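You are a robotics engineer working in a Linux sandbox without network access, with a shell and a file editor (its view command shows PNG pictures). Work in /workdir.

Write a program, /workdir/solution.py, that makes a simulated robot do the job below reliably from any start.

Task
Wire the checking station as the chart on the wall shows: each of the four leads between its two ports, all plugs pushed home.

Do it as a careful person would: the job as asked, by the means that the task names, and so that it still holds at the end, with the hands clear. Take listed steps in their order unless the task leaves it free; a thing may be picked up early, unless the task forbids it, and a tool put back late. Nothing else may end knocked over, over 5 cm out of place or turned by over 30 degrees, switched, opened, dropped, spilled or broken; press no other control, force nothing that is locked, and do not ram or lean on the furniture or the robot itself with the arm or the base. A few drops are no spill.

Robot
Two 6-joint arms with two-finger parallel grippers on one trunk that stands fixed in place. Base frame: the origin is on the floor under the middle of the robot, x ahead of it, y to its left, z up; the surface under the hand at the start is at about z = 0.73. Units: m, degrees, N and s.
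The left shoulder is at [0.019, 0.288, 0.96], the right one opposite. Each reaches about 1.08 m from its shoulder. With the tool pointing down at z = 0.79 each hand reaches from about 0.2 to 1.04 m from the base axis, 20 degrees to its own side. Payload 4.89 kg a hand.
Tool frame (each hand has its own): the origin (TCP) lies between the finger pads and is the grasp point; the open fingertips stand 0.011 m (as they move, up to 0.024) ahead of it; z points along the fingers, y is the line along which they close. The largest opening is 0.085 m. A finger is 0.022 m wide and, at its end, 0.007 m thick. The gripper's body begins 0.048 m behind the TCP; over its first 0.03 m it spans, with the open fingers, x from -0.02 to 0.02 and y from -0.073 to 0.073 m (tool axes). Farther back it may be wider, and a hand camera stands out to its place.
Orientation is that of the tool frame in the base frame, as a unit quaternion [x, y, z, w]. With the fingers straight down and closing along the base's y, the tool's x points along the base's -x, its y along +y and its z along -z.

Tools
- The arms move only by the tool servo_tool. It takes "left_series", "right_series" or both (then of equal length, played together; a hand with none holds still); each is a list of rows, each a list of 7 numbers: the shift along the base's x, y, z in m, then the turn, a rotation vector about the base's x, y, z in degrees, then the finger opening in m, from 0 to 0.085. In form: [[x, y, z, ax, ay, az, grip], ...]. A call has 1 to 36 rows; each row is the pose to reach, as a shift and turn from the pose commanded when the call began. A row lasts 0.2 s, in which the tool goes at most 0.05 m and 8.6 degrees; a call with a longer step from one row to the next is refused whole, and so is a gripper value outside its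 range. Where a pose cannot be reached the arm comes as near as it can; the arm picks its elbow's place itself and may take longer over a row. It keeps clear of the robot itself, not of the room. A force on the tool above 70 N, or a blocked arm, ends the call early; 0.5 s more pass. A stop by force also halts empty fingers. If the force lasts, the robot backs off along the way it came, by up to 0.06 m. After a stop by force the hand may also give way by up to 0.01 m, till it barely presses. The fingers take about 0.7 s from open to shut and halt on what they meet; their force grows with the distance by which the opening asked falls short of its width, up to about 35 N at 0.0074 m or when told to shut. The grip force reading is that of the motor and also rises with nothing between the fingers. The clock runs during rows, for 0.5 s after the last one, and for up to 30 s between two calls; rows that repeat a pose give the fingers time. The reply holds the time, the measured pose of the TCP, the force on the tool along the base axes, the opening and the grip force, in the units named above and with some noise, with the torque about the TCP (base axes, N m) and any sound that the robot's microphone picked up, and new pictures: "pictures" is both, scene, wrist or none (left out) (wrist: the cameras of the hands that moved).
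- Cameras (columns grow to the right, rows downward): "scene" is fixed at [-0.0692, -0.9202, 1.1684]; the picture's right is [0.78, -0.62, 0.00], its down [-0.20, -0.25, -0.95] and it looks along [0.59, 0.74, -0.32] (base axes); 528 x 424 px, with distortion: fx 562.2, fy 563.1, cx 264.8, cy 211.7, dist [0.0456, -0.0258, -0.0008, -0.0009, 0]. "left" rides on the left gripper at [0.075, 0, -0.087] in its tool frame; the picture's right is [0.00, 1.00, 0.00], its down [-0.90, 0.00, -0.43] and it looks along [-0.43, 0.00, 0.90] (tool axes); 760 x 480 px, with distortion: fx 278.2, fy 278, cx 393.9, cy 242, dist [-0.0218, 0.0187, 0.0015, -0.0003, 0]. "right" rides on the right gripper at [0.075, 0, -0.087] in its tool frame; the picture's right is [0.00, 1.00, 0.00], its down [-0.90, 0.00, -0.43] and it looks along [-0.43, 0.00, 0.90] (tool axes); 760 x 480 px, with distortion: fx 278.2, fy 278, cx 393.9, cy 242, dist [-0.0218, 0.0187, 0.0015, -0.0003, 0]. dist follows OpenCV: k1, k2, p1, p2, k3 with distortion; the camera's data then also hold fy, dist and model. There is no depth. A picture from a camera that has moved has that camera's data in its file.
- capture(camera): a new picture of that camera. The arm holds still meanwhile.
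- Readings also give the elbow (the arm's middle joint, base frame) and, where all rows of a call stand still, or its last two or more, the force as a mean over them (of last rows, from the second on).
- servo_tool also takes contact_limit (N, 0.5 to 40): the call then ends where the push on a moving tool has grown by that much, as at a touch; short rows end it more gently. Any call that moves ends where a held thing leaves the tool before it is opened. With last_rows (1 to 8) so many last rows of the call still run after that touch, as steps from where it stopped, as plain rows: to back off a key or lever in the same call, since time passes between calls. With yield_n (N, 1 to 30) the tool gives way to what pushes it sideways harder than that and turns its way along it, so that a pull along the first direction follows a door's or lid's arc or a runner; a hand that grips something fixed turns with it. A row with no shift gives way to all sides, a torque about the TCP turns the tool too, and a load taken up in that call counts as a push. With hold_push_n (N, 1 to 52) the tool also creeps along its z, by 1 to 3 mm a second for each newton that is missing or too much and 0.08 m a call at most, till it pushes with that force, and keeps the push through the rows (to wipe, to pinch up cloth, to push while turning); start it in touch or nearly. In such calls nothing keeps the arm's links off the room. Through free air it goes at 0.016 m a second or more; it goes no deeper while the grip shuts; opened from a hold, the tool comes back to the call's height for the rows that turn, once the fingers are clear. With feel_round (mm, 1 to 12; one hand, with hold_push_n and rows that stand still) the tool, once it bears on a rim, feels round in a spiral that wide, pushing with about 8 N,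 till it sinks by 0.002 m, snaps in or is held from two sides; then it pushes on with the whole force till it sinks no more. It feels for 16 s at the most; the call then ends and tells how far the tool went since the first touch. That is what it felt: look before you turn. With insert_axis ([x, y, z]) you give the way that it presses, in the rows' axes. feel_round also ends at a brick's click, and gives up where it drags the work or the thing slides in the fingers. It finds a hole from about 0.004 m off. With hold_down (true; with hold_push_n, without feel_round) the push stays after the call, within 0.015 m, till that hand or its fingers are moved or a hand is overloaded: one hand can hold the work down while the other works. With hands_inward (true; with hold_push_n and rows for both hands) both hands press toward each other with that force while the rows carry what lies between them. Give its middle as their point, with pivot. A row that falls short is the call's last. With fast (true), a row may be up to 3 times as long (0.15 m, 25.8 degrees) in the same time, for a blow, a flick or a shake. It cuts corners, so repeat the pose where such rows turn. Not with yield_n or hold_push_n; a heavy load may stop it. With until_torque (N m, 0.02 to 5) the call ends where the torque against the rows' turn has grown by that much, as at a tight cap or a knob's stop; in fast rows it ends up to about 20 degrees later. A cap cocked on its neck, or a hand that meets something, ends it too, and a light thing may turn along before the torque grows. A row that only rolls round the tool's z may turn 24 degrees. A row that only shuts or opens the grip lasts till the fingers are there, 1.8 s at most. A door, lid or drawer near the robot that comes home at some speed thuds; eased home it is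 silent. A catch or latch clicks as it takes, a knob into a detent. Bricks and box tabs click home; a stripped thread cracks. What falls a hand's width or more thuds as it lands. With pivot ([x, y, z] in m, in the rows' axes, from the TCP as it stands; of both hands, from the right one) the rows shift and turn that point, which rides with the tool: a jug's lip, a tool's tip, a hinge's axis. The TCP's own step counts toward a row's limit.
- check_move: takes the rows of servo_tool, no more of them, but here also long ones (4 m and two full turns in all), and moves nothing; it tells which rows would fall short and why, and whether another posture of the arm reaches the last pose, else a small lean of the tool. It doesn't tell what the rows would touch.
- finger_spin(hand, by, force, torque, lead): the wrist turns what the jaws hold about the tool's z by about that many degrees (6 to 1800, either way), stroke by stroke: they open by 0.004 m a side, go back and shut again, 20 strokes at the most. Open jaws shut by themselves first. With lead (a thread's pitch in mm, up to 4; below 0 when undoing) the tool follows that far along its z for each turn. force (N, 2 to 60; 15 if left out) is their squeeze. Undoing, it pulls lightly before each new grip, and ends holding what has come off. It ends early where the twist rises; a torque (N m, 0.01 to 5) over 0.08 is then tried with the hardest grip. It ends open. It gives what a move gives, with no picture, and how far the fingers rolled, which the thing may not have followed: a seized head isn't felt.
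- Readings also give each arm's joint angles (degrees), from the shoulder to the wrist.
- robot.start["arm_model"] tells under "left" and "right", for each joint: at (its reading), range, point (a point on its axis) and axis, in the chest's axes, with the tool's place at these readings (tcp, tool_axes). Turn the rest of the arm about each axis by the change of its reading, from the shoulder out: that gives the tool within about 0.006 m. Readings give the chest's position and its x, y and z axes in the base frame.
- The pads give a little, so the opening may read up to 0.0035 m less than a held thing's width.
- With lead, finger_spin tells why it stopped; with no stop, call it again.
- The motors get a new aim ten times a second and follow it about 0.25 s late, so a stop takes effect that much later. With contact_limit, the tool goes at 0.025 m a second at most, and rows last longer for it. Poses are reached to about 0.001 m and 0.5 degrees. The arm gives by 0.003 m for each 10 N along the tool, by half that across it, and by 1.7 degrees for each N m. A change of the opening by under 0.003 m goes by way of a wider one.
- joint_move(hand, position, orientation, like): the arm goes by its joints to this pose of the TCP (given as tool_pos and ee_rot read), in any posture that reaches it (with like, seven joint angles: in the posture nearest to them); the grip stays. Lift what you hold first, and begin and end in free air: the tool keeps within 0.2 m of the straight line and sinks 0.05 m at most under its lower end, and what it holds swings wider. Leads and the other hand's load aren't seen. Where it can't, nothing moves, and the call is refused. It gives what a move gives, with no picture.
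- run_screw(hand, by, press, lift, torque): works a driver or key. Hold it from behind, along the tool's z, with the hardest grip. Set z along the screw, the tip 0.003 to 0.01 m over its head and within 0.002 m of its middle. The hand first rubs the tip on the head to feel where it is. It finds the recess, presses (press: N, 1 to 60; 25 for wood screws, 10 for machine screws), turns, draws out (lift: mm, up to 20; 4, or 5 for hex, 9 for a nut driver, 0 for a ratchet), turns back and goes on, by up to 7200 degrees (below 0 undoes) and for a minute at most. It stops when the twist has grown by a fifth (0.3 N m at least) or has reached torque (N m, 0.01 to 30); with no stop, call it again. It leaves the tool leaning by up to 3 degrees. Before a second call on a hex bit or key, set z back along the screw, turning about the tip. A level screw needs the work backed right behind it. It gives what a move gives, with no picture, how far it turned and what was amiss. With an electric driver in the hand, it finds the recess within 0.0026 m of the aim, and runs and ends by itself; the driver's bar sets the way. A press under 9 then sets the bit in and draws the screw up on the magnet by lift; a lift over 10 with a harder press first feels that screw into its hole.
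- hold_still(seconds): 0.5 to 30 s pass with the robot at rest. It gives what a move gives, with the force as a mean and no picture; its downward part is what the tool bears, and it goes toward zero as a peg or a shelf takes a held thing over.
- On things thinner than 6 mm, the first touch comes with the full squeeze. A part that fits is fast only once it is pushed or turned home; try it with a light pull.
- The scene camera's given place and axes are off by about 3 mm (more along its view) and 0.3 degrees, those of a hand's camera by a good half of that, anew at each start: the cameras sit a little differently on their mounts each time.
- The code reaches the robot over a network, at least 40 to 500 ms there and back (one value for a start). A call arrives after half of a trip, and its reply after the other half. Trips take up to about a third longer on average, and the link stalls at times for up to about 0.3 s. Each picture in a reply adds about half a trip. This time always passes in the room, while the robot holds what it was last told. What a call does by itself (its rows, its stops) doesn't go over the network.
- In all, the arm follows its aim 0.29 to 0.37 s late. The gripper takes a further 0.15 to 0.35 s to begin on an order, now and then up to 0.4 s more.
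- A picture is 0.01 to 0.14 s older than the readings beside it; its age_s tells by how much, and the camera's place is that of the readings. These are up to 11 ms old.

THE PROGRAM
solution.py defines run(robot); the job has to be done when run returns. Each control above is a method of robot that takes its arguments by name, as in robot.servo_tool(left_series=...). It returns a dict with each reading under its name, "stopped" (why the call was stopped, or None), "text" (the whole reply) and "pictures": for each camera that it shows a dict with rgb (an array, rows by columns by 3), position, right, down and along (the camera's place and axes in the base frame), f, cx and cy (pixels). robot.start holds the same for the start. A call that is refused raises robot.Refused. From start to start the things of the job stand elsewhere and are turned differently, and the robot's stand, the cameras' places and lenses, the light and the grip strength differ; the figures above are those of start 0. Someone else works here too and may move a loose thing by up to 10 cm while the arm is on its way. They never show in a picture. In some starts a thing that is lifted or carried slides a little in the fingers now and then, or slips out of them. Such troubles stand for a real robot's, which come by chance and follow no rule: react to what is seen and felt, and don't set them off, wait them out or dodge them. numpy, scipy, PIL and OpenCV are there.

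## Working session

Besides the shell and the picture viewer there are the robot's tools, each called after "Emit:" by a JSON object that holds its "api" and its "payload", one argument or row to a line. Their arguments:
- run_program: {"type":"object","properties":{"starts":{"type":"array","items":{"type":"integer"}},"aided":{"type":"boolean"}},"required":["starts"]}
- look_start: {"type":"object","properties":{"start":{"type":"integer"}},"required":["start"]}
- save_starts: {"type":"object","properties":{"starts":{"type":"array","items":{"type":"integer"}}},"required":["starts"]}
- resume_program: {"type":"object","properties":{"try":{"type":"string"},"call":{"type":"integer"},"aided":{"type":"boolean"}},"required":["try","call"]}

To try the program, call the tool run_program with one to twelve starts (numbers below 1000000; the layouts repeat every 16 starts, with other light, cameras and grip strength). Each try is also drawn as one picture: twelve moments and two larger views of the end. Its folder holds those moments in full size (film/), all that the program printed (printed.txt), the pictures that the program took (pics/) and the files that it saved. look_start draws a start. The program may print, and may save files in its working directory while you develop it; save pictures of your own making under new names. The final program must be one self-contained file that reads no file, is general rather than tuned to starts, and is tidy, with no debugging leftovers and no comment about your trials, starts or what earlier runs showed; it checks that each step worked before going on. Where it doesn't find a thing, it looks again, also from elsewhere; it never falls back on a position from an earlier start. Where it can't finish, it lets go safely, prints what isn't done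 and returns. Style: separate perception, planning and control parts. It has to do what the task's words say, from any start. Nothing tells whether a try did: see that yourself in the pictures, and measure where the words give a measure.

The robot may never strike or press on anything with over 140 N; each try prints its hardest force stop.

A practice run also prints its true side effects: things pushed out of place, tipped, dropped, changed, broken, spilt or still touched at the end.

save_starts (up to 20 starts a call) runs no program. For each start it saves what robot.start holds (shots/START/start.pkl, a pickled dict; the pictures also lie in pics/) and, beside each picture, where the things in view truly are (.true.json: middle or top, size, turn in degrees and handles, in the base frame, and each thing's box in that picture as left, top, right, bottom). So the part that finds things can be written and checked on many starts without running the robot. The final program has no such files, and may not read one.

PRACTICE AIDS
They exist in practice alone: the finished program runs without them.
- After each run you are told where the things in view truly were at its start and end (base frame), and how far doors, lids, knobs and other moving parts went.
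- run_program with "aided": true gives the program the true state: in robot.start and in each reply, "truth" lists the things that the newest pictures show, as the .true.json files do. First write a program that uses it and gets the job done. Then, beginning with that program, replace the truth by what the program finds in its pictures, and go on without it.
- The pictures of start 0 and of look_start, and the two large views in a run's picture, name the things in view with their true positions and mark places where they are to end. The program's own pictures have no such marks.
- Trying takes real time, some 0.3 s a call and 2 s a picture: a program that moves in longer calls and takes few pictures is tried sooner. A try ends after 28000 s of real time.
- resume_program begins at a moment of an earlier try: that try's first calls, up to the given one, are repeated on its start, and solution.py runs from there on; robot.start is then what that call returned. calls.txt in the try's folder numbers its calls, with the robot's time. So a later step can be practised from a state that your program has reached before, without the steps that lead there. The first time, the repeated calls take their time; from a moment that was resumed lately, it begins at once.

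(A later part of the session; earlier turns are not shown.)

```bash
cd /workdir; cat src/b_perception.py
```

```text
# ======================================================================================================
# Perception
# ======================================================================================================

class View:
    """A picture with its camera's place in a frame, corrected by the mount error (shift, rotation vector)."""

    def __init__(self, picture, frame, mount=np.zeros(6)):
        self.picture = picture
        self.rgb = np.asarray(picture["rgb"])
        u, _, vt = np.linalg.svd(np.array([picture["right"], picture["down"], picture["along"]], float))
        axes = u @ vt
        self.position = frame.local(picture["position"] + mount[:3] @ axes)
        self.axes = Rotation.from_rotvec(mount[3:], degrees=True).as_matrix() @ axes @ frame.axes
        self.focal = np.array([picture["f"], picture.get("fy", picture["f"])], float)
        self.centre = np.array([picture["cx"], picture["cy"]], float)
        self.dist = np.array(picture.get("dist", np.zeros(5)), float)

    def project(self, points):
        """Pixels (column, row) of points; far outside the picture for those behind the camera."""
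        seen = (np.asarray(points, float) - self.position) @ self.axes.T
        depth = np.maximum(seen[..., 2], 1e-6)
        x, y = np.clip(seen[..., 0] / depth, -3, 3), np.clip(seen[..., 1] / depth, -3, 3)
        k1, k2, p1, p2, k3 = self.dist
        r2 = x * x + y * y
        gain = 1 + r2 * (k1 + r2 * (k2 + r2 * k3))
        bent = np.stack([x * gain + 2 * p1 * x * y + p2 * (r2 + 2 * x * x),
                         y * gain + 2 * p2 * x * y + p1 * (r2 + 2 * y * y)], axis=-1)
        return np.where(((seen[..., 2] > 0.01) & (r2 < 4))[..., None], bent * self.focal + self.centre, -1e3)

    def on_level(self, pixel, height):
        """The point at this height that a pixel shows."""
        matrix = np.array([[self.focal[0], 0, self.centre[0]], [0, self.focal[1], self.centre[1]], [0, 0, 1]])
        x, y = cv2.undistortPoints(np.array(pixel, float).reshape(1, 1, 2), matrix, self.dist)[0, 0]
        ray = np.array([x, y, 1.0]) @ self.axes
        return self.position + ray * (height - self.position[2]) / ray[2]

    def sample(self, pixels):
        pixels = pixels.astype(np.float32)
        return cv2.remap(self.rgb, pixels[..., 0], pixels[..., 1], cv2.INTER_CUBIC).astype(np.float32)

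    def shows(self, pixels):
        """Which pixels lie in the picture and clear of the hand's own fingers (opened by 0.035 at most)."""
        height, width = self.rgb.shape[:2]
        u, v = pixels[..., 0], pixels[..., 1]
        x, y = (u - self.centre[0]) / self.focal[0], (v - self.centre[1]) / self.focal[1]
        fingers = (y > 0.04) & (np.abs(x) < np.maximum(0.29, 0.29 + 1.6 * (y - 0.17)))
        return (u > 2) & (v > 2) & (u < width - 3) & (v < height - 3) & ~fingers


def box_corners(box):
    return np.array([[x, y, z] for x in box[0:2] for y in box[2:4] for z in box[4:6]])


def ramp(value, low, high):
    return np.clip((value - low) / (high - low), 0.0, 1.0)


def in_proportion(rgb, background):
    """Colours in proportion to the background's. An overexposed channel is taken to be as bright as the brightest."""
    ratios = rgb / background
    brightest = reduce(np.maximum, np.moveaxis(ratios, -1, 0))[..., None]
    return ratios + ramp(rgb, 240.0, 252.0) * (1.04 * brightest - ratios)


def find_button(view, height):
    """The middle of the count button's green cap, known by the yellow box round it; None if it is not seen."""
    hue, saturation, value = cv2.split(cv2.cvtColor(cv2.GaussianBlur(view.rgb, (0, 0), 1), cv2.COLOR_RGB2HSV))
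    green = (hue >= 45) & (hue <= 85) & (saturation > 100) & (value > 25)
    yellow = (hue >= 17) & (hue <= 35) & (saturation > 150) & (value > 40)
    count, _, stats, centres = cv2.connectedComponentsWithStats(green.astype(np.uint8))
    for blob in sorted(range(1, count), key=lambda k: -stats[k, 4]):
        left, top, width, rows, area = stats[blob]
        around = yellow[max(top - rows, 0):top + 2 * rows, max(left - width, 0):left + 2 * width]
        rim = np.array([[left - 2, top + rows + 2], [left + width + 2, top + rows + 2]], float)
        if area > 60 and around.sum() > area and view.shows(rim).all():
            return view.on_level(centres[blob], height)
    return None


def find_hole(view, guess, lead, reach):
    """The pixel of a port's dark hole within reach of the guess, on the plane of the fronts; else None."""
    step, half_rows, half_columns = 0.00025, 38, 46
    count = int(reach / step) + half_columns
    z, y = np.mgrid[-count:count + 1, -count:count + 1] * step
    pixels = view.project(guess + np.stack([np.zeros_like(y), y, z], axis=-1))
    sight = guess - view.position
    if not view.shows(pixels[count, count]) or sight[0] < 0.45 * np.linalg.norm(sight):
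        return None
    z, y = np.mgrid[-half_rows:half_rows + 1, -half_columns:half_columns + 1] * step
    half_width, half_height = KIND[lead].hole
    if half_width == half_height:
        plate = np.hypot(y, z) > half_width
    else:
        plate = (np.abs(y) > half_width) | (np.abs(z) > half_height)
    template = cv2.GaussianBlur(plate.astype(np.float32), (0, 0), 2.5)
    match = cv2.matchTemplate(view.sample(pixels).mean(axis=2), template, cv2.TM_CCOEFF_NORMED)
    row, column = np.unravel_index(match.argmax(), match.shape)
    if match[row, column] < 0.85 or not (0 < row < match.shape[0] - 1 and 0 < column < match.shape[1] - 1):
        return None

    def peak(before, at, after):
        return 0.5 * (before - after) / (before - 2 * at + after)

    offset = [0.0, column + peak(*match[row, column - 1:column + 2]) + half_columns - count,
              row + peak(*match[row - 1:row + 2, column]) + half_rows - count]
    return view.project(guess + np.array(offset) * step)


Sighting = namedtuple("Sighting", "hand picture port pixel")


def fit_ports(sightings, frame):
    """The ports' places and both cameras' mount errors that explain the sightings best.

    The ports share one line, given by its shift and yaw within the frame. Returns the station's frame,
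    the ports in it, the mount errors and each sighting's miss in pixels.
    """
    names = list(PORT_ALONG)
    along = np.array([PORT_ALONG[name] for name in names])
    spread = np.array([2.5, 2.5, 2.5, 0.25, 0.25, 0.25] * len(HANDS) + [30, 30, 10, 3] + [0.1] * len(names))

    def unpack(x):
        mounts = {hand: x[6 * k:6 * k + 6] * [1e-3, 1e-3, 1e-3, 1, 1, 1] for k, hand in enumerate(HANDS)}
        station = Frame(frame.base(x[12:15] * 1e-3), yaw_of(frame.axes[:, 0]) + x[15])
        ports = {name: np.array([0.0, y, PORT_HEIGHT]) for name, y in zip(names, along + x[16:] * 1e-3)}
        return station, ports, mounts

    def misses(x):
        station, ports, mounts = unpack(x)
        views = {id(s.picture): s for s in sightings}
        views = {key: View(s.picture, station, mounts[s.hand]) for key, s in views.items()}
        return np.array([views[id(s.picture)].project(ports[s.port]) - s.pixel for s in sightings])

    best = least_squares(lambda x: np.concatenate([misses(x).ravel() / 0.25, x / spread]),
                         np.zeros(len(spread)), loss="soft_l1", f_scale=2.0).x
    return (*unpack(best), np.linalg.norm(misses(best), axis=1))


def plug_misfit(view, lead, port):
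    """How far the outer end of a plug's body stands out from and beside its place at home, seen from above.

    None if no such plug is seen in the port.
    """
    step, span, width = 0.0005, 7, KIND[lead].width
    x, y = np.meshgrid(np.arange(-0.045, -0.013, step), np.arange(-0.02, 0.0201, step), indexing="ij")
    pixels = view.project(port + np.stack([x, y, np.full_like(x, KIND[lead].height / 2 - 0.002)], axis=-1))
    rgb = view.sample(pixels).clip(0) + 2.0
    beside = np.median(rgb[:, np.abs(y[0]) > 0.015], axis=1, keepdims=True)
    rgb = in_proportion(rgb, ndimage.median_filter(beside, (15, 1, 1), mode="nearest"))
    colour = np.median(rgb[(x > -0.023) & (np.abs(y) < width / 2 - 0.001)], axis=0)
    if not view.shows(pixels).all() or colour_likeness(colour)[lead] < 0.1:
        return None
    mix = [1.0, 0.0, -1.0] if lead in ("red", "blue") else [1.0, 1.0, 1.0]      # hue stands gloss better
    body = ramp((np.log(rgb) @ mix) / (np.log(colour) @ mix), 0.3, 0.7)
    edges = np.repeat([-1.0, 1.0, 0.0, 1.0, -1.0], [4, 4, round(width / step) - 8, 4, 4])
    side = y[0, ndimage.convolve1d(body[x[:, 0] > -0.021].mean(axis=0), edges, mode="nearest").argmax()] + step / 2
    widths = (body * (np.abs(y - side) < width / 2 + 0.001)).sum(axis=1) * step
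    rise = np.convolve(widths, np.repeat([1.0, -1.0], span) / span, "valid")
    return np.array([step / 2 - x[rise.argmax() + span, 0] - BODY_END, side]) if rise.max() > 0.003 else None


def colour_likeness(rgb):
    """How much each pixel looks like each lead (0 to 1), given colours in which the background is 1."""
    red, green, blue = np.moveaxis(np.asarray(rgb, np.float32), -1, 0)
    brightest, darkest = reduce(np.maximum, (red, green, blue)), reduce(np.minimum, (red, green, blue))
    return {
        "red": ramp((red - np.maximum(green, blue)) / (brightest + 0.3), 0.08, 0.36),
        "blue": ramp((blue - red) / (brightest + 0.3), 0.08, 0.36),
        "white": ramp(darkest, 1.04, 1.2),
        "black": ramp(1 - brightest - 1.5 * (brightest - darkest - 0.05).clip(0), 0.27, 0.57),
    }


@lru_cache
def plug_shape(width, height):
    """Points round a plug's top face, body and sleeve, about the body's middle with x toward the pin."""
    half = np.array([HALF_BODY, width / 2, height / 2])
    signs = box_corners([-1, 1, -1, 1, -1, 1])
    rounding = 0.0015
    body = np.vstack([signs * (half - rounding * (1 - axis)) for axis in np.eye(3)])
    top = signs[signs[:, 2] > 0] * (half - [rounding, rounding, 0.0])
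    angles = np.linspace(0, 2 * np.pi, 8, endpoint=False)
    sleeve = np.vstack([np.stack([np.full(8, x), radius * np.cos(angles), radius * np.sin(angles)], axis=1)
                        for x, radius in ((-HALF_BODY, 0.0042), (-SLEEVE_END, 0.003))])
    return top, body, sleeve


def on_plug(pose, points):
    """Points given about the middle of a lying plug, put in its place."""
    return pose[:3] + points @ np.array([heading(pose[3]), heading(pose[3] + 90.0), (0.0, 0.0, 1.0)])


def plug_outline(lead, pose):
    return [on_plug(pose, points) for points in plug_shape(*section(lead, pose))]


def best_near(pose, score):
    """The level pose near this one that scores best, and its score."""
    best = score(pose)
    for shift, turn in ((0.003, 12.0), (0.0015, 6.0), (0.0006, 2.5), (0.0003, 1.0)):
        for _ in range(6):
            steps = [[*(heading(pose[3] + side) * shift), 0, 0, 0] for side in (0, 90, 180, 270)]
            trials = pose + np.array(steps + [[0, 0, 0, turn, 0, 0], [0, 0, 0, -turn, 0, 0]])
            scores = [score(trial) for trial in trials]
            if max(scores) <= best:
                break
            best, pose = max(scores), trials[int(np.argmax(scores))]
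    return pose, best


Plug = namedtuple("Plug", "lead pose quality cable map")
TRACE_STEP = 0.004      # between the points of a plug's cable


class BenchMap:
    """A picture laid out on the bench's plane, with how much each cell looks like each lead (0 to 1)."""

    LEVEL = 0.003

    def __init__(self, view, fixtures, bounds=BENCH, cell=0.001):
        self.view, self.cell = view, cell
        self.corner = np.array([bounds[0], bounds[2]])
        x, y = np.ogrid[bounds[0]:bounds[1]:cell, bounds[2]:bounds[3]:cell]
        pixels = np.vstack([view.project(np.stack(np.broadcast_arrays(strip, y, self.LEVEL), axis=-1))
                            for strip in np.array_split(x, 16)], dtype=np.float32)
        hidden = np.zeros(pixels.shape[:2], np.uint8)
        for box in fixtures:
            self.fill(hidden, box_corners(box + [-0.001, 0.002, -0.002, 0.002, 0.0, 0.002]))
        on_bench = (x >= BENCH[0]) & (x <= BENCH[1]) & (y >= BENCH[2]) & (y <= BENCH[3])
        self.seen = view.shows(pixels) & on_bench & (hidden == 0)
        rgb = self.evened(view.sample(pixels)) if self.seen.mean() > 0.05 else np.ones((*hidden.shape, 3))
        self.likeness = {lead: layer * self.seen for lead, layer in colour_likeness(rgb).items()}
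        self.occupied = reduce(np.maximum, self.likeness.values())

    def evened(self, rgb):
        """The colours in proportion to those of the bare bench."""
        rgb = cv2.GaussianBlur(in_proportion(rgb, np.median(rgb[self.seen], axis=0)), (0, 0), 0.0006 / self.cell)
        dark = reduce(np.logical_or, (layer > 0.4 for lead, layer in colour_likeness(
            rgb / self.brightness(rgb, self.seen)).items() if lead != "white"))
        room = cv2.distanceTransform((~(dark & self.seen)).astype(np.uint8), cv2.DIST_L2, cv2.DIST_MASK_PRECISE)
        bare = self.seen & (room * self.cell > 0.007)
        return rgb / self.brightness(rgb, bare if bare.any() else self.seen)

    def votes(self, lead, part=np.s_[:]):
        """How much each cell speaks for a plug of this lead, from -1 to 1; other leads may hide it."""
        layer = self.likeness[lead][part]
        return (2 * layer - 1 + 0.7 * (self.occupied[part] - layer)) * self.seen[part]

    def brightness(self, rgb, bare):
        """The bare bench's brightness round each cell, which follows the shadows on it."""
        skip = int(round(0.003 / self.cell))
        nearest = ndimage.distance_transform_edt(~bare[::skip, ::skip], return_distances=False, return_indices=True)
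        grey = np.clip(rgb[::skip, ::skip].mean(axis=2)[tuple(nearest)] * 128, 1, 255).astype(np.uint8)
        return cv2.resize(cv2.medianBlur(grey, 19).astype(np.float32) / 128, bare.shape[::-1])[..., None]

    def others(self, lead):
        """How much each cell looks like any lead but this one."""
        return reduce(np.maximum, (layer for other, layer in self.likeness.items() if other != lead))

    def cells(self, points):
        """The cells (row, column, unrounded) in which points appear, whatever their height."""
        points, eye = np.asarray(points, float), self.view.position
        stretch = (eye[2] - self.LEVEL) / np.maximum(eye[2] - points[..., 2:], 0.01)
        return (eye[:2] + (points[..., :2] - eye[:2]) * stretch - self.corner) / self.cell

    def fill(self, canvas, points, origin=(0, 0)):
        outline = cv2.convexHull(np.round((self.cells(points) - origin)[:, ::-1] * 16).astype(np.int32))
        cv2.fillConvexPoly(canvas, outline, 255, cv2.LINE_AA, 4)

    def read(self, layer, places):
        """A layer's values at places (x, y) on the bench."""
        cells = (np.asarray(places)[..., :2] - self.corner) / self.cell
        return ndimage.map_coordinates(layer, np.moveaxis(cells, -1, 0), order=1, output=np.float32)

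    def overlap(self, lead, pose):
        """How well a plug at this pose covers the cells of its colour, from -1 to 1."""
        size = int(0.09 / self.cell)
        origin = np.clip(np.round(self.cells(pose[:3])).astype(int) - size // 2, 0, np.array(self.seen.shape) - size)
        vote = self.votes(lead, np.s_[origin[0]:origin[0] + size, origin[1]:origin[1] + size])
        top, whole = np.zeros((2, size, size), np.uint8)
        outline = plug_outline(lead, pose)
        for canvas, points in zip((top, whole, whole), outline):
            self.fill(canvas, points, origin)
        if lead == "white":     # its shaded sides need not be any brighter than the bench
            return ((top * np.minimum(vote, 0)).sum() + (whole * np.maximum(vote, 0)).sum()) / max(whole.sum(), 1)
        beyond = whole.copy()   # the body has to end where the pin begins
        self.fill(beyond, outline[1] + 0.005 * heading(pose[3]), origin)
        return ((whole * vote).sum() - ((beyond - whole) * np.maximum(vote, 0)).sum()) / max(whole.sum(), 1)

    def fit_plug(self, lead, pose):
        """The pose near this one at which a lying plug fits best, and its overlap."""
        return best_near(pose, lambda trial: self.overlap(lead, trial))

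    def flat_or_on_edge(self, flat):
        """This pose of the white plug, or the one on its narrow edge if the rim of its top face speaks for that."""
        standing, _ = self.fit_plug("white", np.array([*flat[:2], KIND["white"].width / 2, flat[3], 0.0, 90.0]))
        wide, narrow = (white_plug_near(self.view, pose)[1] for pose in (flat, standing))
        return standing if narrow > max(wide + 0.03, 0.68) else flat

    def trace(self, lead, pose):
        """Points along the cable from a plug's sleeve on, as far as it can be followed."""
        turns = np.array([-24.0, -12.0, -5.0, 0.0, 5.0, 12.0, 24.0])
        layer = np.maximum(self.likeness[lead], 0.3 * self.occupied)
        paths = (pose[:3] - heading(pose[3]) * SLEEVE_END)[None, None, :2]
        yaws, scores = np.array([pose[3] + 180.0]), np.zeros(1)
        for _ in range(int(CABLE_LENGTH / TRACE_STEP)):
            parent = np.repeat(np.arange(len(yaws)), len(turns))
            turn = np.tile(turns, len(yaws))
            yaws = yaws[parent] + turn
            ends = paths[parent, -1] + heading(yaws)[:, :2] * TRACE_STEP
            flank = heading(yaws + 90)[:, :2] * 0.0012
            gain = np.mean([self.read(layer, ends + side * flank) for side in (-1, 0, 1)], axis=0)
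            scores = scores[parent] + gain - (turn / 45) ** 2
            order = np.argsort(-scores)
            _, first = np.unique(np.round(np.column_stack([ends / 0.001, yaws / 10])[order]), axis=0,
                                 return_index=True)
            keep = order[np.sort(first)[:60]]
            paths = np.concatenate([paths[parent[keep]], ends[keep, None]], axis=1)
            yaws, scores = yaws[keep], scores[keep]
        found = np.flatnonzero(self.read(self.likeness[lead], paths[0]) > 0.3)
        gaps = np.flatnonzero(np.diff(np.concatenate([[0], found, [10 ** 6]])) > 7)
        return paths[0, :found[gaps[0] - 1] + 1 if gaps[0] else 1]

    def plugs(self, lead, tries=5):
        """The plugs of this lead that lie in view, the surest first."""
        solid = cv2.blur(self.votes(lead), (int(0.011 / self.cell),) * 2)
        rows, columns = np.indices(solid.shape, sparse=True)
        found = []
        for _ in range(tries):
            row, column = np.unravel_index(solid.argmax(), solid.shape)
            if solid[row, column] < 0.3:
                break
            height = KIND[lead].height / 2
            place = np.array([*(self.corner + np.array([row, column]) * self.cell), self.LEVEL])
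            place += (self.view.position - place) * (height - self.LEVEL) / (self.view.position[2] - self.LEVEL)
            starts = [np.array([*(place + heading(yaw) * slide), yaw, 0, 0])
                      for yaw in np.arange(0.0, 180.0, 20.0) for slide in (-0.007, 0.0, 0.007)]
            pose, _ = self.fit_plug(lead, max(starts, key=lambda start: self.overlap(lead, start)))
            if lead == "white":
                pose = self.flat_or_on_edge(pose)
            ways = [self.fit_plug(lead, pose + [0, 0, 0, turn, 0, 0]) for turn in (0, 180)]
            ways = [Plug(lead, pose, quality, self.trace(lead, pose), self) for pose, quality in ways]
            plug = max(ways, key=lambda way: way.quality + 0.03 * min(len(way.cable), 20))
            apart = all(np.linalg.norm(plug.pose[:2] - other.pose[:2]) > 0.012 for other in found)
            if plug.quality > 0.35 and len(plug.cable) > 3 and apart and self.read(self.seen, plug.pose[None])[0]:
                found.append(plug)
            for middle in ((row, column), self.cells(plug.pose[:3])):
                solid[np.hypot(rows - middle[0], columns - middle[1]) < 0.018 / self.cell] = -1
        return sorted(found, key=lambda plug: -plug.quality)

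    def follow(self, lead, pose):
        """The plug known to be at this pose, with its cable, which sinks from there to the bench."""
        x, y = self.corner + self.cells(pose[:3]) * self.cell
        cable, eye = self.trace(lead, np.array([x, y, *pose[2:]])), self.view.position
        raised = (pose[2] - self.LEVEL) * np.exp(-(np.arange(len(cable)) * TRACE_STEP / 0.15) ** 2)
        return Plug(lead, pose, 1.0, cable + (eye[:2] - cable) * raised[:, None] / (eye[2] - self.LEVEL), self)

    def leads_over(self, plug):
        """The leads that are seen to pass over a plug's cable."""
        points = np.linspace(plug.cable[:-1], plug.cable[1:], 4, endpoint=False).reshape(-1, 2)
        own = self.read(self.likeness[plug.lead], points)
        return [lead for lead, layer in self.likeness.items() if (self.read(layer, points) - own > 0.5).any()]


def white_plug_near(view, pose):
    """The pose near this one at which the rim of the white plug's top face shows best, and how well (up to 1)."""
    rgb = in_proportion(view.rgb + 1.0, np.median(view.rgb[::8, ::8], axis=(0, 1)) + 1.0)
    grey = np.log(cv2.GaussianBlur(rgb.mean(axis=2), (0, 0), 0.8))
    long, (wide, top) = HALF_BODY - 0.0007, np.array(section("white", pose)) / 2 - 0.0005
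    rim = np.array([[(x, side * (wide + out), top) for side in (-1, 1) for x in np.linspace(-0.9, 0.9, 13) * long]
                    + [(end * (long + out), y, top) for end in (-1, 1) for y in np.linspace(-0.9, 0.9, 8) * wide]
                    for out in (-0.0015, 0.0015)])

    def contrast(trial):
        pixels = view.project(on_plug(trial, rim))
        inside, outside = ndimage.map_coordinates(grey, [pixels[..., 1], pixels[..., 0]], order=1)
        return np.tanh((inside - outside) / 0.2).mean()

    return best_near(pose, contrast)


def plug_up_close(view, plug, fixtures):
    """The pose of a plug in a picture taken from just over it; None if it does not lie where it was seen before.

    In the hand's shadow the white plug may be no brighter than the bench farther off, so it is known by its edges.
    """
    if plug.lead == "white":
        (pose, quality), least = white_plug_near(view, plug.pose), 0.6
    else:
        x, y = plug.pose[:2]
        bench = BenchMap(view, fixtures, (x - 0.08, x + 0.08, y - 0.08, y + 0.08), 0.0005)
        (pose, quality), least = bench.fit_plug(plug.lead, plug.pose), 0.35
    moved = np.linalg.norm(pose[:2] - plug.pose[:2]) > 0.015 or abs(pose[3] - plug.pose[3]) > 25
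    return None if moved or quality < least else pose


def far_end(plug):
    """A stand-in for the unseen plug at the other end of this plug's cable; None if too little of that is seen."""
    cable = plug.cable[::-1]
    if len(cable) < 25:
        return None
    yaw = yaw_of(cable[0] - cable[4])
    place = np.array([*cable[0], KIND[plug.lead].height / 2]) + heading(yaw) * SLEEVE_END
    return Plug(plug.lead, np.array([*place, yaw, 0.0, 0.0]), 0.0, cable, plug.map)
```

```bash
cd /workdir; cat dev/hook.py dev/fault.py dev/build.sh; ls dev; tail -n 40 solution.py | head -24
```

```text
# ---- development instrumentation (not part of the final program) ----
import pickle as _pk, time as _time, traceback as _tb
_LOG=open('log.txt','w'); _REC=[]; _S={}
def _p(*a): print(*a,file=_LOG,flush=True)
def _f(v,n=4): return np.round(np.asarray(v,float),n).tolist()
def _truth(H,hand,reply):
    T=[t for t in reply.get('truth',[]) if 'plug' in t['name']]
    if not T: return None
    pose=H.pose(hand); t=min(T,key=lambda t:np.linalg.norm(H.frame.local(t['centre'])-pose[:3])); d=H.frame.local(t['centre'])-pose[:3]
    if np.linalg.norm(d)<.09:
        u=heading(pose[3]); _p('      truth',t['name'][:5],'ahead %.1f side %.1f above %.1f yaw %.0f tilt %s'%(d@u*1e3,np.cross(u,d)[2]*1e3,d[2]*1e3,wrapped(t['yaw']+90-pose[3]),t['tilt']),t['foot_top_z'])
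    return T
_servo=Hands.servo
def _servo2(s,hand,rows,**o):
    r=_servo(s,hand,rows,**o); _S['n']=_S.get('n',0)+1; p=s.pose(hand); R=s.reading
    extra=[l for l in R['text'].split('\n') if 'went since' in l or 'heard' in l or 'short' in l]
    _p('   #%d t%.0f %s %s %s F%s w%.4f %s %s %s'%(_S['n'],R['time'],hand[0],_f(p[:3]),_f(p[3:],1),_f(s.force(hand),1),s.width(hand),{k:v for k,v in o.items() if k!='insert_axis'} or '',(r or '')[:110],extra or ''))
    return r
Hands.servo=_servo2
_foor=Hands.first_out_of_reach
def _foor2(s,hand,w):
    _S['n']=_S.get('n',0)+1; r=_foor(s,hand,w); _p('   #%d check %s'%(_S['n'],None if r is None else _f(r,3))); return r
Hands.first_out_of_reach=_foor2
def _look2(s,hand):
    _S['n']=_S.get('n',0)+1
    reply=s.robot.capture(camera=hand); v=View(reply['pictures'][hand],s.frame,s.mounts[hand]); import sys
    who=sys._getframe(1).f_code.co_name; _p('   #%d look %d %s %s'%(_S['n'],len(_REC),hand,who)); T=_truth(s,hand,reply)
    d=dict(v.picture); d['rgb']=cv2.imencode('.png',v.rgb)[1]; J=_S['job']
    _REC.append(dict(pic=d,origin=s.frame.origin,yaw=float(yaw_of(s.frame.axes[:,0])),mount=s.mounts[hand],hand=hand,who=who,pose=s.pose(hand),truth=T,n=_S['n'],width=s.width(hand),
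        seated=set(J.space.seated) if J.planner else set(),ports=J.space.ports if J.planner else None,step=_S.get('step')))
    return v
Hands.look=_look2
def _wrap(cls,name,show):
    f=getattr(cls,name)
    def g(s,*a,**k):
        t=_time.process_time()
        try: r=f(s,*a,**k)
        except Setback as e:
            if _S.get('e') is not e: _p('SETBACK in',name,e); _S.setdefault('steps',[]).append('!')
            _S['e']=e; raise
        m=show(s,a,r)
        if m: _p(name,'(%.1fs)'%(_time.process_time()-t),m)
        return r
    setattr(cls,name,g)
def _plug(p): return '%s(%.3f,%.3f,%.0f q%.2f n%d)'%(p.lead+('EDGE' if p.pose[5] else ''),*p.pose[[0,1,3]],p.quality,len(p.cable))
def _step(s,a,r):
    if isinstance(r,Pick): m='PICK %s %s -> %s open %.3f'%(r.hand,_plug(r.plug),r.port,r.opening); _S['step']=('pick',r.plug.lead,r.plug.pose,r.port,r.way[1] if r.way else None); m=('L' if r.way else 'P')+m[1:]+' cost 0 %s over %s'%(_f(r.way[1][[0,1,3]],2) if r.way else '',s.layout.over(r.plug.lead))
    elif r: m='T %s %s %s -> %s'%(r.hand,r.lead,_f(r.pinch[[0,1,3,4]],3),_f(r.goal[[0,1,3]],3)); _S['step']=('tow',r.lead,r.pinch,r.goal)
    else: m='NONE'
    _S.setdefault('steps',[]).append(m[0]+('' if s.fussy else '?')); return m+('' if s.fussy else ' NOT FUSSY')
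_wrap(Planner,'next_step',_step)
_wrap(Job,'survey',lambda s,a,r:' '.join(map(_plug,r.loose)))
_wrap(Job,'look_closely',lambda s,a,r:_plug(a[1]._replace(pose=r)))
_wrap(Job,'take',lambda s,a,r:str(r and _f(r)))
_wrap(Job,'inspect',lambda s,a,r:'doubt '+str({k:float(round(v*1e3,1)) for k,v in r.items()}))
_wrap(Job,'press_home',lambda s,a,r:_S['steps'].append('h') or 'went %.4f'%r)
_push=Job.push
def _push2(s,hand,d):
    if 'truth' in s.hands.robot.start and d>.005: s.hands.look(hand)
    return _push(s,hand,d)
Job.push=_push2
_feel=Hands.feel_in
def _feel2(s,*a): _S['steps'].append('f'); return _feel(s,*a)
Hands.feel_in=_feel2
_wrap(Job,'offer',lambda s,a,r:_S['steps'].append('' if a[2][4]==LEAN else '<%d>'%(a[2][4]-LEAN)) or 'lean %d %s'%(a[2][4],r.name))
_wrap(Job,'insert',lambda s,a,r:'done')
_wrap(Job,'tip_over',lambda s,a,r:_S['steps'].append('R') or 'done')
_wrap(Job,'tow',lambda s,a,r:'done')
_wrap(Job,'measure_ports',lambda s,a,r:str((_f(s.hands.frame.origin),_f(yaw_of(s.hands.frame.axes[:,0]),2),[_f(p[1]) for p in s.space.ports.values()],{h:_f(m) for h,m in s.hands.mounts.items()})))
_init=Job.__init__
def _init2(s,robot): _init(s,robot); _S['job']=s
Job.__init__=_init2
_run=run
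import builtins as _b
def print(*a,**k):
    if a and a[0]=='Setback:': return
    _b.print(*a,**k)
def run(robot):
    try: _run(robot)
    except Exception: _p(_tb.format_exc()); print(_tb.format_exc()[-300:])
    finally:
        import resource; print(''.join(_S.get('steps',[])),'%dMB'%(resource.getrusage(0).ru_maxrss//1024)); _pk.dump((robot.start['arm_model'],{k:robot.start[k] for k in ('chest position','chest axes')},_REC),open('rec.pkl','wb'))

# ---- fault injection (development only) ----
_insert0=Job.insert; _lower0=Job.lower
def _rng(s):
    if 'rng' not in _S: _S['rng']=np.random.default_rng(int(np.asarray(s.hands.robot.start['pictures']['scene']['rgb'],np.int64).sum())); _S['nf']=0
    return _S['rng']
def _drop(s,hand):
    H=s.hands; H.fingers(hand,0.03); H.fingers(hand,0.0); raise Setback('INJECTED drop')
def _insert(s,pick,height):
    rng=_rng(s); H=s.hands; hand=pick.hand
    if _S['nf']<3 and rng.random()<_PDROP:
        _S['nf']+=1; kind=rng.choice(['drop','drop','snag']); lead=pick.plug.lead
        front=at_height(plugging_pose(s.space.ports[pick.port],lead,.02),TRAVEL_HEIGHT)
        way=between([H.pose(hand),*(pick.way or [front])],.02); k=rng.integers(1,len(way)+1)
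        H.must_move(hand,list(way[:k]),.021,contact_limit=6)
        _p('INJECT',kind,lead,_f(H.pose(hand),3)); _S['steps'].append('(%s%.0f)'%(kind[0],H.pose(hand)[2]*100))
        if kind=='drop': _drop(s,hand)
        raise Setback('INJECTED snag')
    return _insert0(s,pick,height)
Job.insert=_insert
def _lower(s,hand,pose):
    rng=_rng(s)
    if pose[4]==LEAN and rng.random()<_PSLIDE:
        along,lean=rng.uniform(-.006,.006),rng.uniform(-_ANG,_ANG)
        pose=shifted(pose,heading(pose[3])*along+[0,0,.0005+tip_depth(LEAN+lean)-tip_depth(LEAN)]); pose[4]+=lean
        _p('INJECT slide %.1f %.1f'%(along*1e3,lean)); _S['steps'].append('(~%d)'%lean)
    return _lower0(s,hand,pose)
Job.lower=_lower
#!/bin/bash
cd /workdir
if [ "$1" = final ]; then cat src/*.py > solution.py; else cat src/*.py dev/hook.py > solution.py; fi
python3 -m pyflakes solution.py 2>/dev/null; python3 -m py_compile solution.py; date
ba.py
base.py
build.sh
close.py
closemap.py
collect.py
detect.py
ends.py
exp.sh
exp_check.py
exp_edge.py
exp_lift.py
exp_regrip.py
expbase.py
fault.py
fault_white.py
firsts.py
firsts.sh
fitclose.py
gaps.py
held.py
hook.py
lib.py
maps.py
margins.py
missed.py
model.py
mont.py
pics.py
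plan.py
rebuild.py
rec.py
resume.py
resume.sh
seat.py
seq.py
src_v5
src_v52
sub.py
t2.py
t3.py
t4.py
t5.py
t6.py
tri.py
under.py
util.py
    return _S['rng']
def _drop(s,hand):
    H=s.hands; H.fingers(hand,0.03); H.fingers(hand,0.0); raise Setback('INJECTED drop')
def _insert(s,pick,height):
    rng=_rng(s); H=s.hands; hand=pick.hand
    if _S['nf']<3 and rng.random()<_PDROP:
        _S['nf']+=1; kind=rng.choice(['drop','drop','snag']); lead=pick.plug.lead
        front=at_height(plugging_pose(s.space.ports[pick.port],lead,.02),TRAVEL_HEIGHT)
        way=between([H.pose(hand),*(pick.way or [front])],.02); k=rng.integers(1,len(way)+1)
        H.must_move(hand,list(way[:k]),.021,contact_limit=6)
        _p('INJECT',kind,lead,_f(H.pose(hand),3)); _S['steps'].append('(%s%.0f)'%(kind[0],H.pose(hand)[2]*100))
        if kind=='drop': _drop(s,hand)
        raise Setback('INJECTED snag')
    return _insert0(s,pick,height)
Job.insert=_insert
def _lower(s,hand,pose):
    rng=_rng(s)
    if pose[4]==LEAN and rng.random()<_PSLIDE:
        along,lean=rng.uniform(-.006,.006),rng.uniform(-_ANG,_ANG)
        pose=shifted(pose,heading(pose[3])*along+[0,0,.0005+tip_depth(LEAN+lean)-tip_depth(LEAN)]); pose[4]+=lean
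        _p('INJECT slide %.1f %.1f'%(along*1e3,lean)); _S['steps'].append('(~%d)'%lean)
    return _lower0(s,hand,pose)
Job.lower=_lower
```

```bash
cd /workdir; for f in runs/030_*/log.txt; do grep -n -B14 -A1 'MISSES' $f | cut -c1-230; echo ----; done; grep -h 'INJECT slide\|^offer\|REL bound' runs/030_*/log.txt | cut -c1-60 | paste -sd' ' | sed 's/INJECT slide/\n/g' | sed 's/offer ([0-9.]*s) lean 25//g'
```

```text
----
133-   #103 t270 r [-0.185, -0.0797, 0.4401] [-99.6, 25.0, 0.3] F[0.4, 0.1, 0.0] w0.0130 {'contact_limit': 6.0}  
134-   #104 t275 r [-0.1694, -0.0973, 0.4398] [40.2, 25.1, -0.0] F[-0.7, 0.2, -0.4] w0.0134 {'contact_limit': 6.0}  
135-   #105 t287 r [-0.1215, 0.0552, 0.2565] [75.1, 25.0, -0.1] F[-1.1, -0.3, 0.5] w0.0134 {'contact_limit': 6.0}  
136-   #106 t294 r [-0.0809, 0.1019, 0.1212] [37.4, 25.1, 0.1] F[-0.4, -0.2, 0.1] w0.0126 {'contact_limit': 6.0}  
137-   #107 t297 r [-0.0487, 0.1014, 0.0878] [0.1, 24.7, -0.2] F[0.4, 0.8, -0.9] w0.0126 {'contact_limit': 6.0}  
138-   #108 t299 r [-0.0481, 0.1025, 0.0641] [0.2, 25.1, 0.0] F[0.2, -0.5, 0.3] w0.0126 {'contact_limit': 6.0}  
139-   #109 t300 r [-0.0479, 0.1026, 0.063] [-0.3, 25.1, -0.0] F[-0.6, 0.1, -0.6] w0.0126   
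140-   #110 t301 r [-0.0493, 0.1019, 0.0637] [0.2, 25.1, 0.0] F[0.6, 0.5, -0.5] w0.0126   
141-   #111 t302 r [-0.0486, 0.101, 0.0637] [0.2, 25.1, 0.0] F[-0.4, -0.1, 0.3] w0.0126   
142-   #112 look 22 right _push2
143-      truth black ahead 19.6 side -0.5 above -17.3 yaw -0 tilt 102 [0.764, 0.788]
144-   #113 t305 r [-0.044, 0.1013, 0.0638] [0.0, 24.8, -0.1] F[-2.2, 0.2, -0.9] w0.0126 {'contact_limit': 17} stopped in row 7 (right hand): the force on the tool changed by as much as was asked; the commanded pose now l 
145-   #114 t322 r [-0.0436, 0.0989, 0.0689] [0.3, 24.5, 0.2] F[-7.9, 0.1, -0.1] w0.0126 {'hold_push_n': 16, 'feel_round': 5}  ['the right tool went since the first touch: [0.0001, -0.0024, 0.0049]']
146-   #115 t324 r [-0.0427, 0.0984, 0.0691] [0.3, 24.5, 0.1] F[-2.7, 0.4, 0.6] w0.0126 {'contact_limit': 17} stopped in row 6 (right hand): the force on the tool changed by as much as was asked; the commanded pose now l 
147:offer (0.1s) lean 25 MISSES
148-   #116 t325 r [-0.0479, 0.0972, 0.0684] [-0.2, 24.5, 0.1] F[-0.4, -0.0, 0.4] w0.0126   
----
202-   #155 t394 r [-0.1951, -0.1446, 0.026] [-101.3, 14.3, -0.2] F[-0.4, -0.2, -0.7] w0.0247 {'contact_limit': 4}  
203-   #156 t396 r [-0.1951, -0.1446, 0.026] [-101.3, 14.3, -0.2] F[-0.0, -0.1, -0.1] w0.0132   
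204-   #157 t399 r [-0.1925, -0.1439, 0.088] [-100.9, 25.0, -0.2] F[0.8, 0.1, 0.3] w0.0132 {'contact_limit': 6.0}  
205-take (0.1s) 0.026
206-   #158 t408 r [-0.0472, -0.0003, 0.0879] [0.2, 25.3, 0.1] F[0.9, -0.6, 0.4] w0.0129 {'contact_limit': 6.0}  
207-   #159 t410 r [-0.0492, -0.0009, 0.0612] [0.2, 25.0, -0.2] F[-0.1, 0.5, 0.3] w0.0129 {'contact_limit': 6.0}  
208-   #160 t412 r [-0.0477, 0.0003, 0.0609] [-0.4, 25.0, -0.3] F[-0.7, -1.0, -0.6] w0.0129   
209-   #161 t413 r [-0.0491, 0.0, 0.0615] [0.2, 24.8, 0.6] F[-0.1, 0.0, -0.3] w0.0129   
210-   #162 t414 r [-0.0491, 0.0005, 0.0627] [-0.4, 25.3, -0.3] F[-0.7, -0.8, 1.0] w0.0129   
211-   #163 look 31 right _push2
212-      truth black ahead 19.3 side 0.2 above -17.1 yaw 0 tilt 101 [0.765, 0.787]
213-   #164 t416 r [-0.045, 0.0001, 0.0626] [-0.3, 25.0, -0.2] F[-1.8, -0.5, -0.2] w0.0129 {'contact_limit': 17} stopped in row 7 (right hand): the force on the tool changed by as much as was asked; the commanded pose now l 
214-   #165 t433 r [-0.0447, 0.0003, 0.0678] [0.1, 24.8, -0.4] F[-7.9, -0.0, -0.4] w0.0129 {'hold_push_n': 16, 'feel_round': 5}  ['the right tool went since the first touch: [0.0001, 0.0002, 0.0052]']
215-   #166 t435 r [-0.0447, 0.0004, 0.068] [-0.0, 24.6, -0.9] F[-2.0, 0.1, 0.2] w0.0129 {'contact_limit': 17} stopped in row 5 (right hand): the force on the tool changed by as much as was asked; the commanded pose now l 
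216:offer (0.1s) lean 25 MISSES
217-   #167 t436 r [-0.0468, -0.001, 0.0683] [-0.1, 25.3, -0.8] F[0.5, 0.4, -0.8] w0.0129   
----
----

 5.5 1.6  STICKS 
 -4.1 5.1  STICKS 
 -1.7 -0.8  HOME 
 -1.9 -7.4  BINDS REL bound blue left 6.8 dz -3.9  HOME 
 5.8 1.4  STICKS 
 3.1 5.8  STICKS 
 -2.8 10.7  BINDS REL bound black left 5.8 dz 7.8  HOME 
 -5.4 3.0  BINDS REL bound black left 10.0 dz 3.5  HOME 
 4.3 1.6  STICKS 
 1.9 -11.2  STICKS 
 -1.7 -12.0  MISSES 
 -3.6 7.1  BINDS REL bound blue left 5.2 dz 6.0  HOME 
 -2.7 -6.2  HOME 
 5.1 8.4  STICKS 
 -5.6 -2.4  HOME 
 5.1 3.2  STICKS 
 0.9 -5.5  STICKS 
 -4.5 1.2  HOME 
 3.7 5.3  STICKS 
 4.8 12.6  BINDS REL bound black left -2.9 dz 7.6  STICKS 
 -2.9 -10.4  MISSES 
 -4.7 -3.1  HOME 
 3.6 1.9  STICKS 
 -1.3 -5.8  STICKS 
 4.7 -9.1  STICKS 
 3.5 -2.6  HOME 
 -1.4 5.7  HOME 
 -4.4 2.0  HOME 
 2.9 9.9  BINDS REL bound white left -4.3 dz 6.6  HOME 
 4.7 -11.5  STICKS 
 -3.2 4.2  HOME 
 1.8 -5.9  HOME 
 5.1 6.9  BINDS REL bound black left -1.0 dz 5.0  STICKS 
 4.0 7.0  BINDS REL bound black left 1.0 dz 4.9  HOME
```

```bash
cd /workdir; ls runs | sed 's/_.*//' | uniq -c | paste -sd' '; for b in 021 022 023 024 025 026 028 029; do echo == $b; grep -h '^offer' runs/${b}_*/log.txt | sed 's/offer ([0-9.]*s)//' | sort | uniq -c; done
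```

```text
      1 002       1 003       1 004       3 005       1 006       1 007       1 008       6 009       1 010      12 011      12 012      12 013      12 014       3 015       3 016      10 017      10 018       1 019       1 020      10 021       1 022       1 023       8 024       6 025       8 026       1 027       2 028       6 029       4 030
== 021
== 022
== 023
== 024
== 025
      3  lean 12 None
      3  lean 18 None
      1  lean 18 home
     15  lean 25 None
     17  lean 25 home
     18  lean 25 in
      3  lean 32 None
      2  lean 32 home
      9  lean 32 in
      2  lean 38 None
      1  lean 38 in
== 026
      2  lean 12 MISSES
      2  lean 18 BINDS
      2  lean 18 HOME
      6  lean 25 BINDS
     39  lean 25 HOME
      1  lean 25 MISSES
     11  lean 25 STICKS
      2  lean 32 HOME
      2  lean 32 STICKS
== 028
== 029
      7  lean 25 HOMEgrep: runs/022_*/log.txt: No such file or directory
grep: runs/023_*/log.txt: No such file or directory
```

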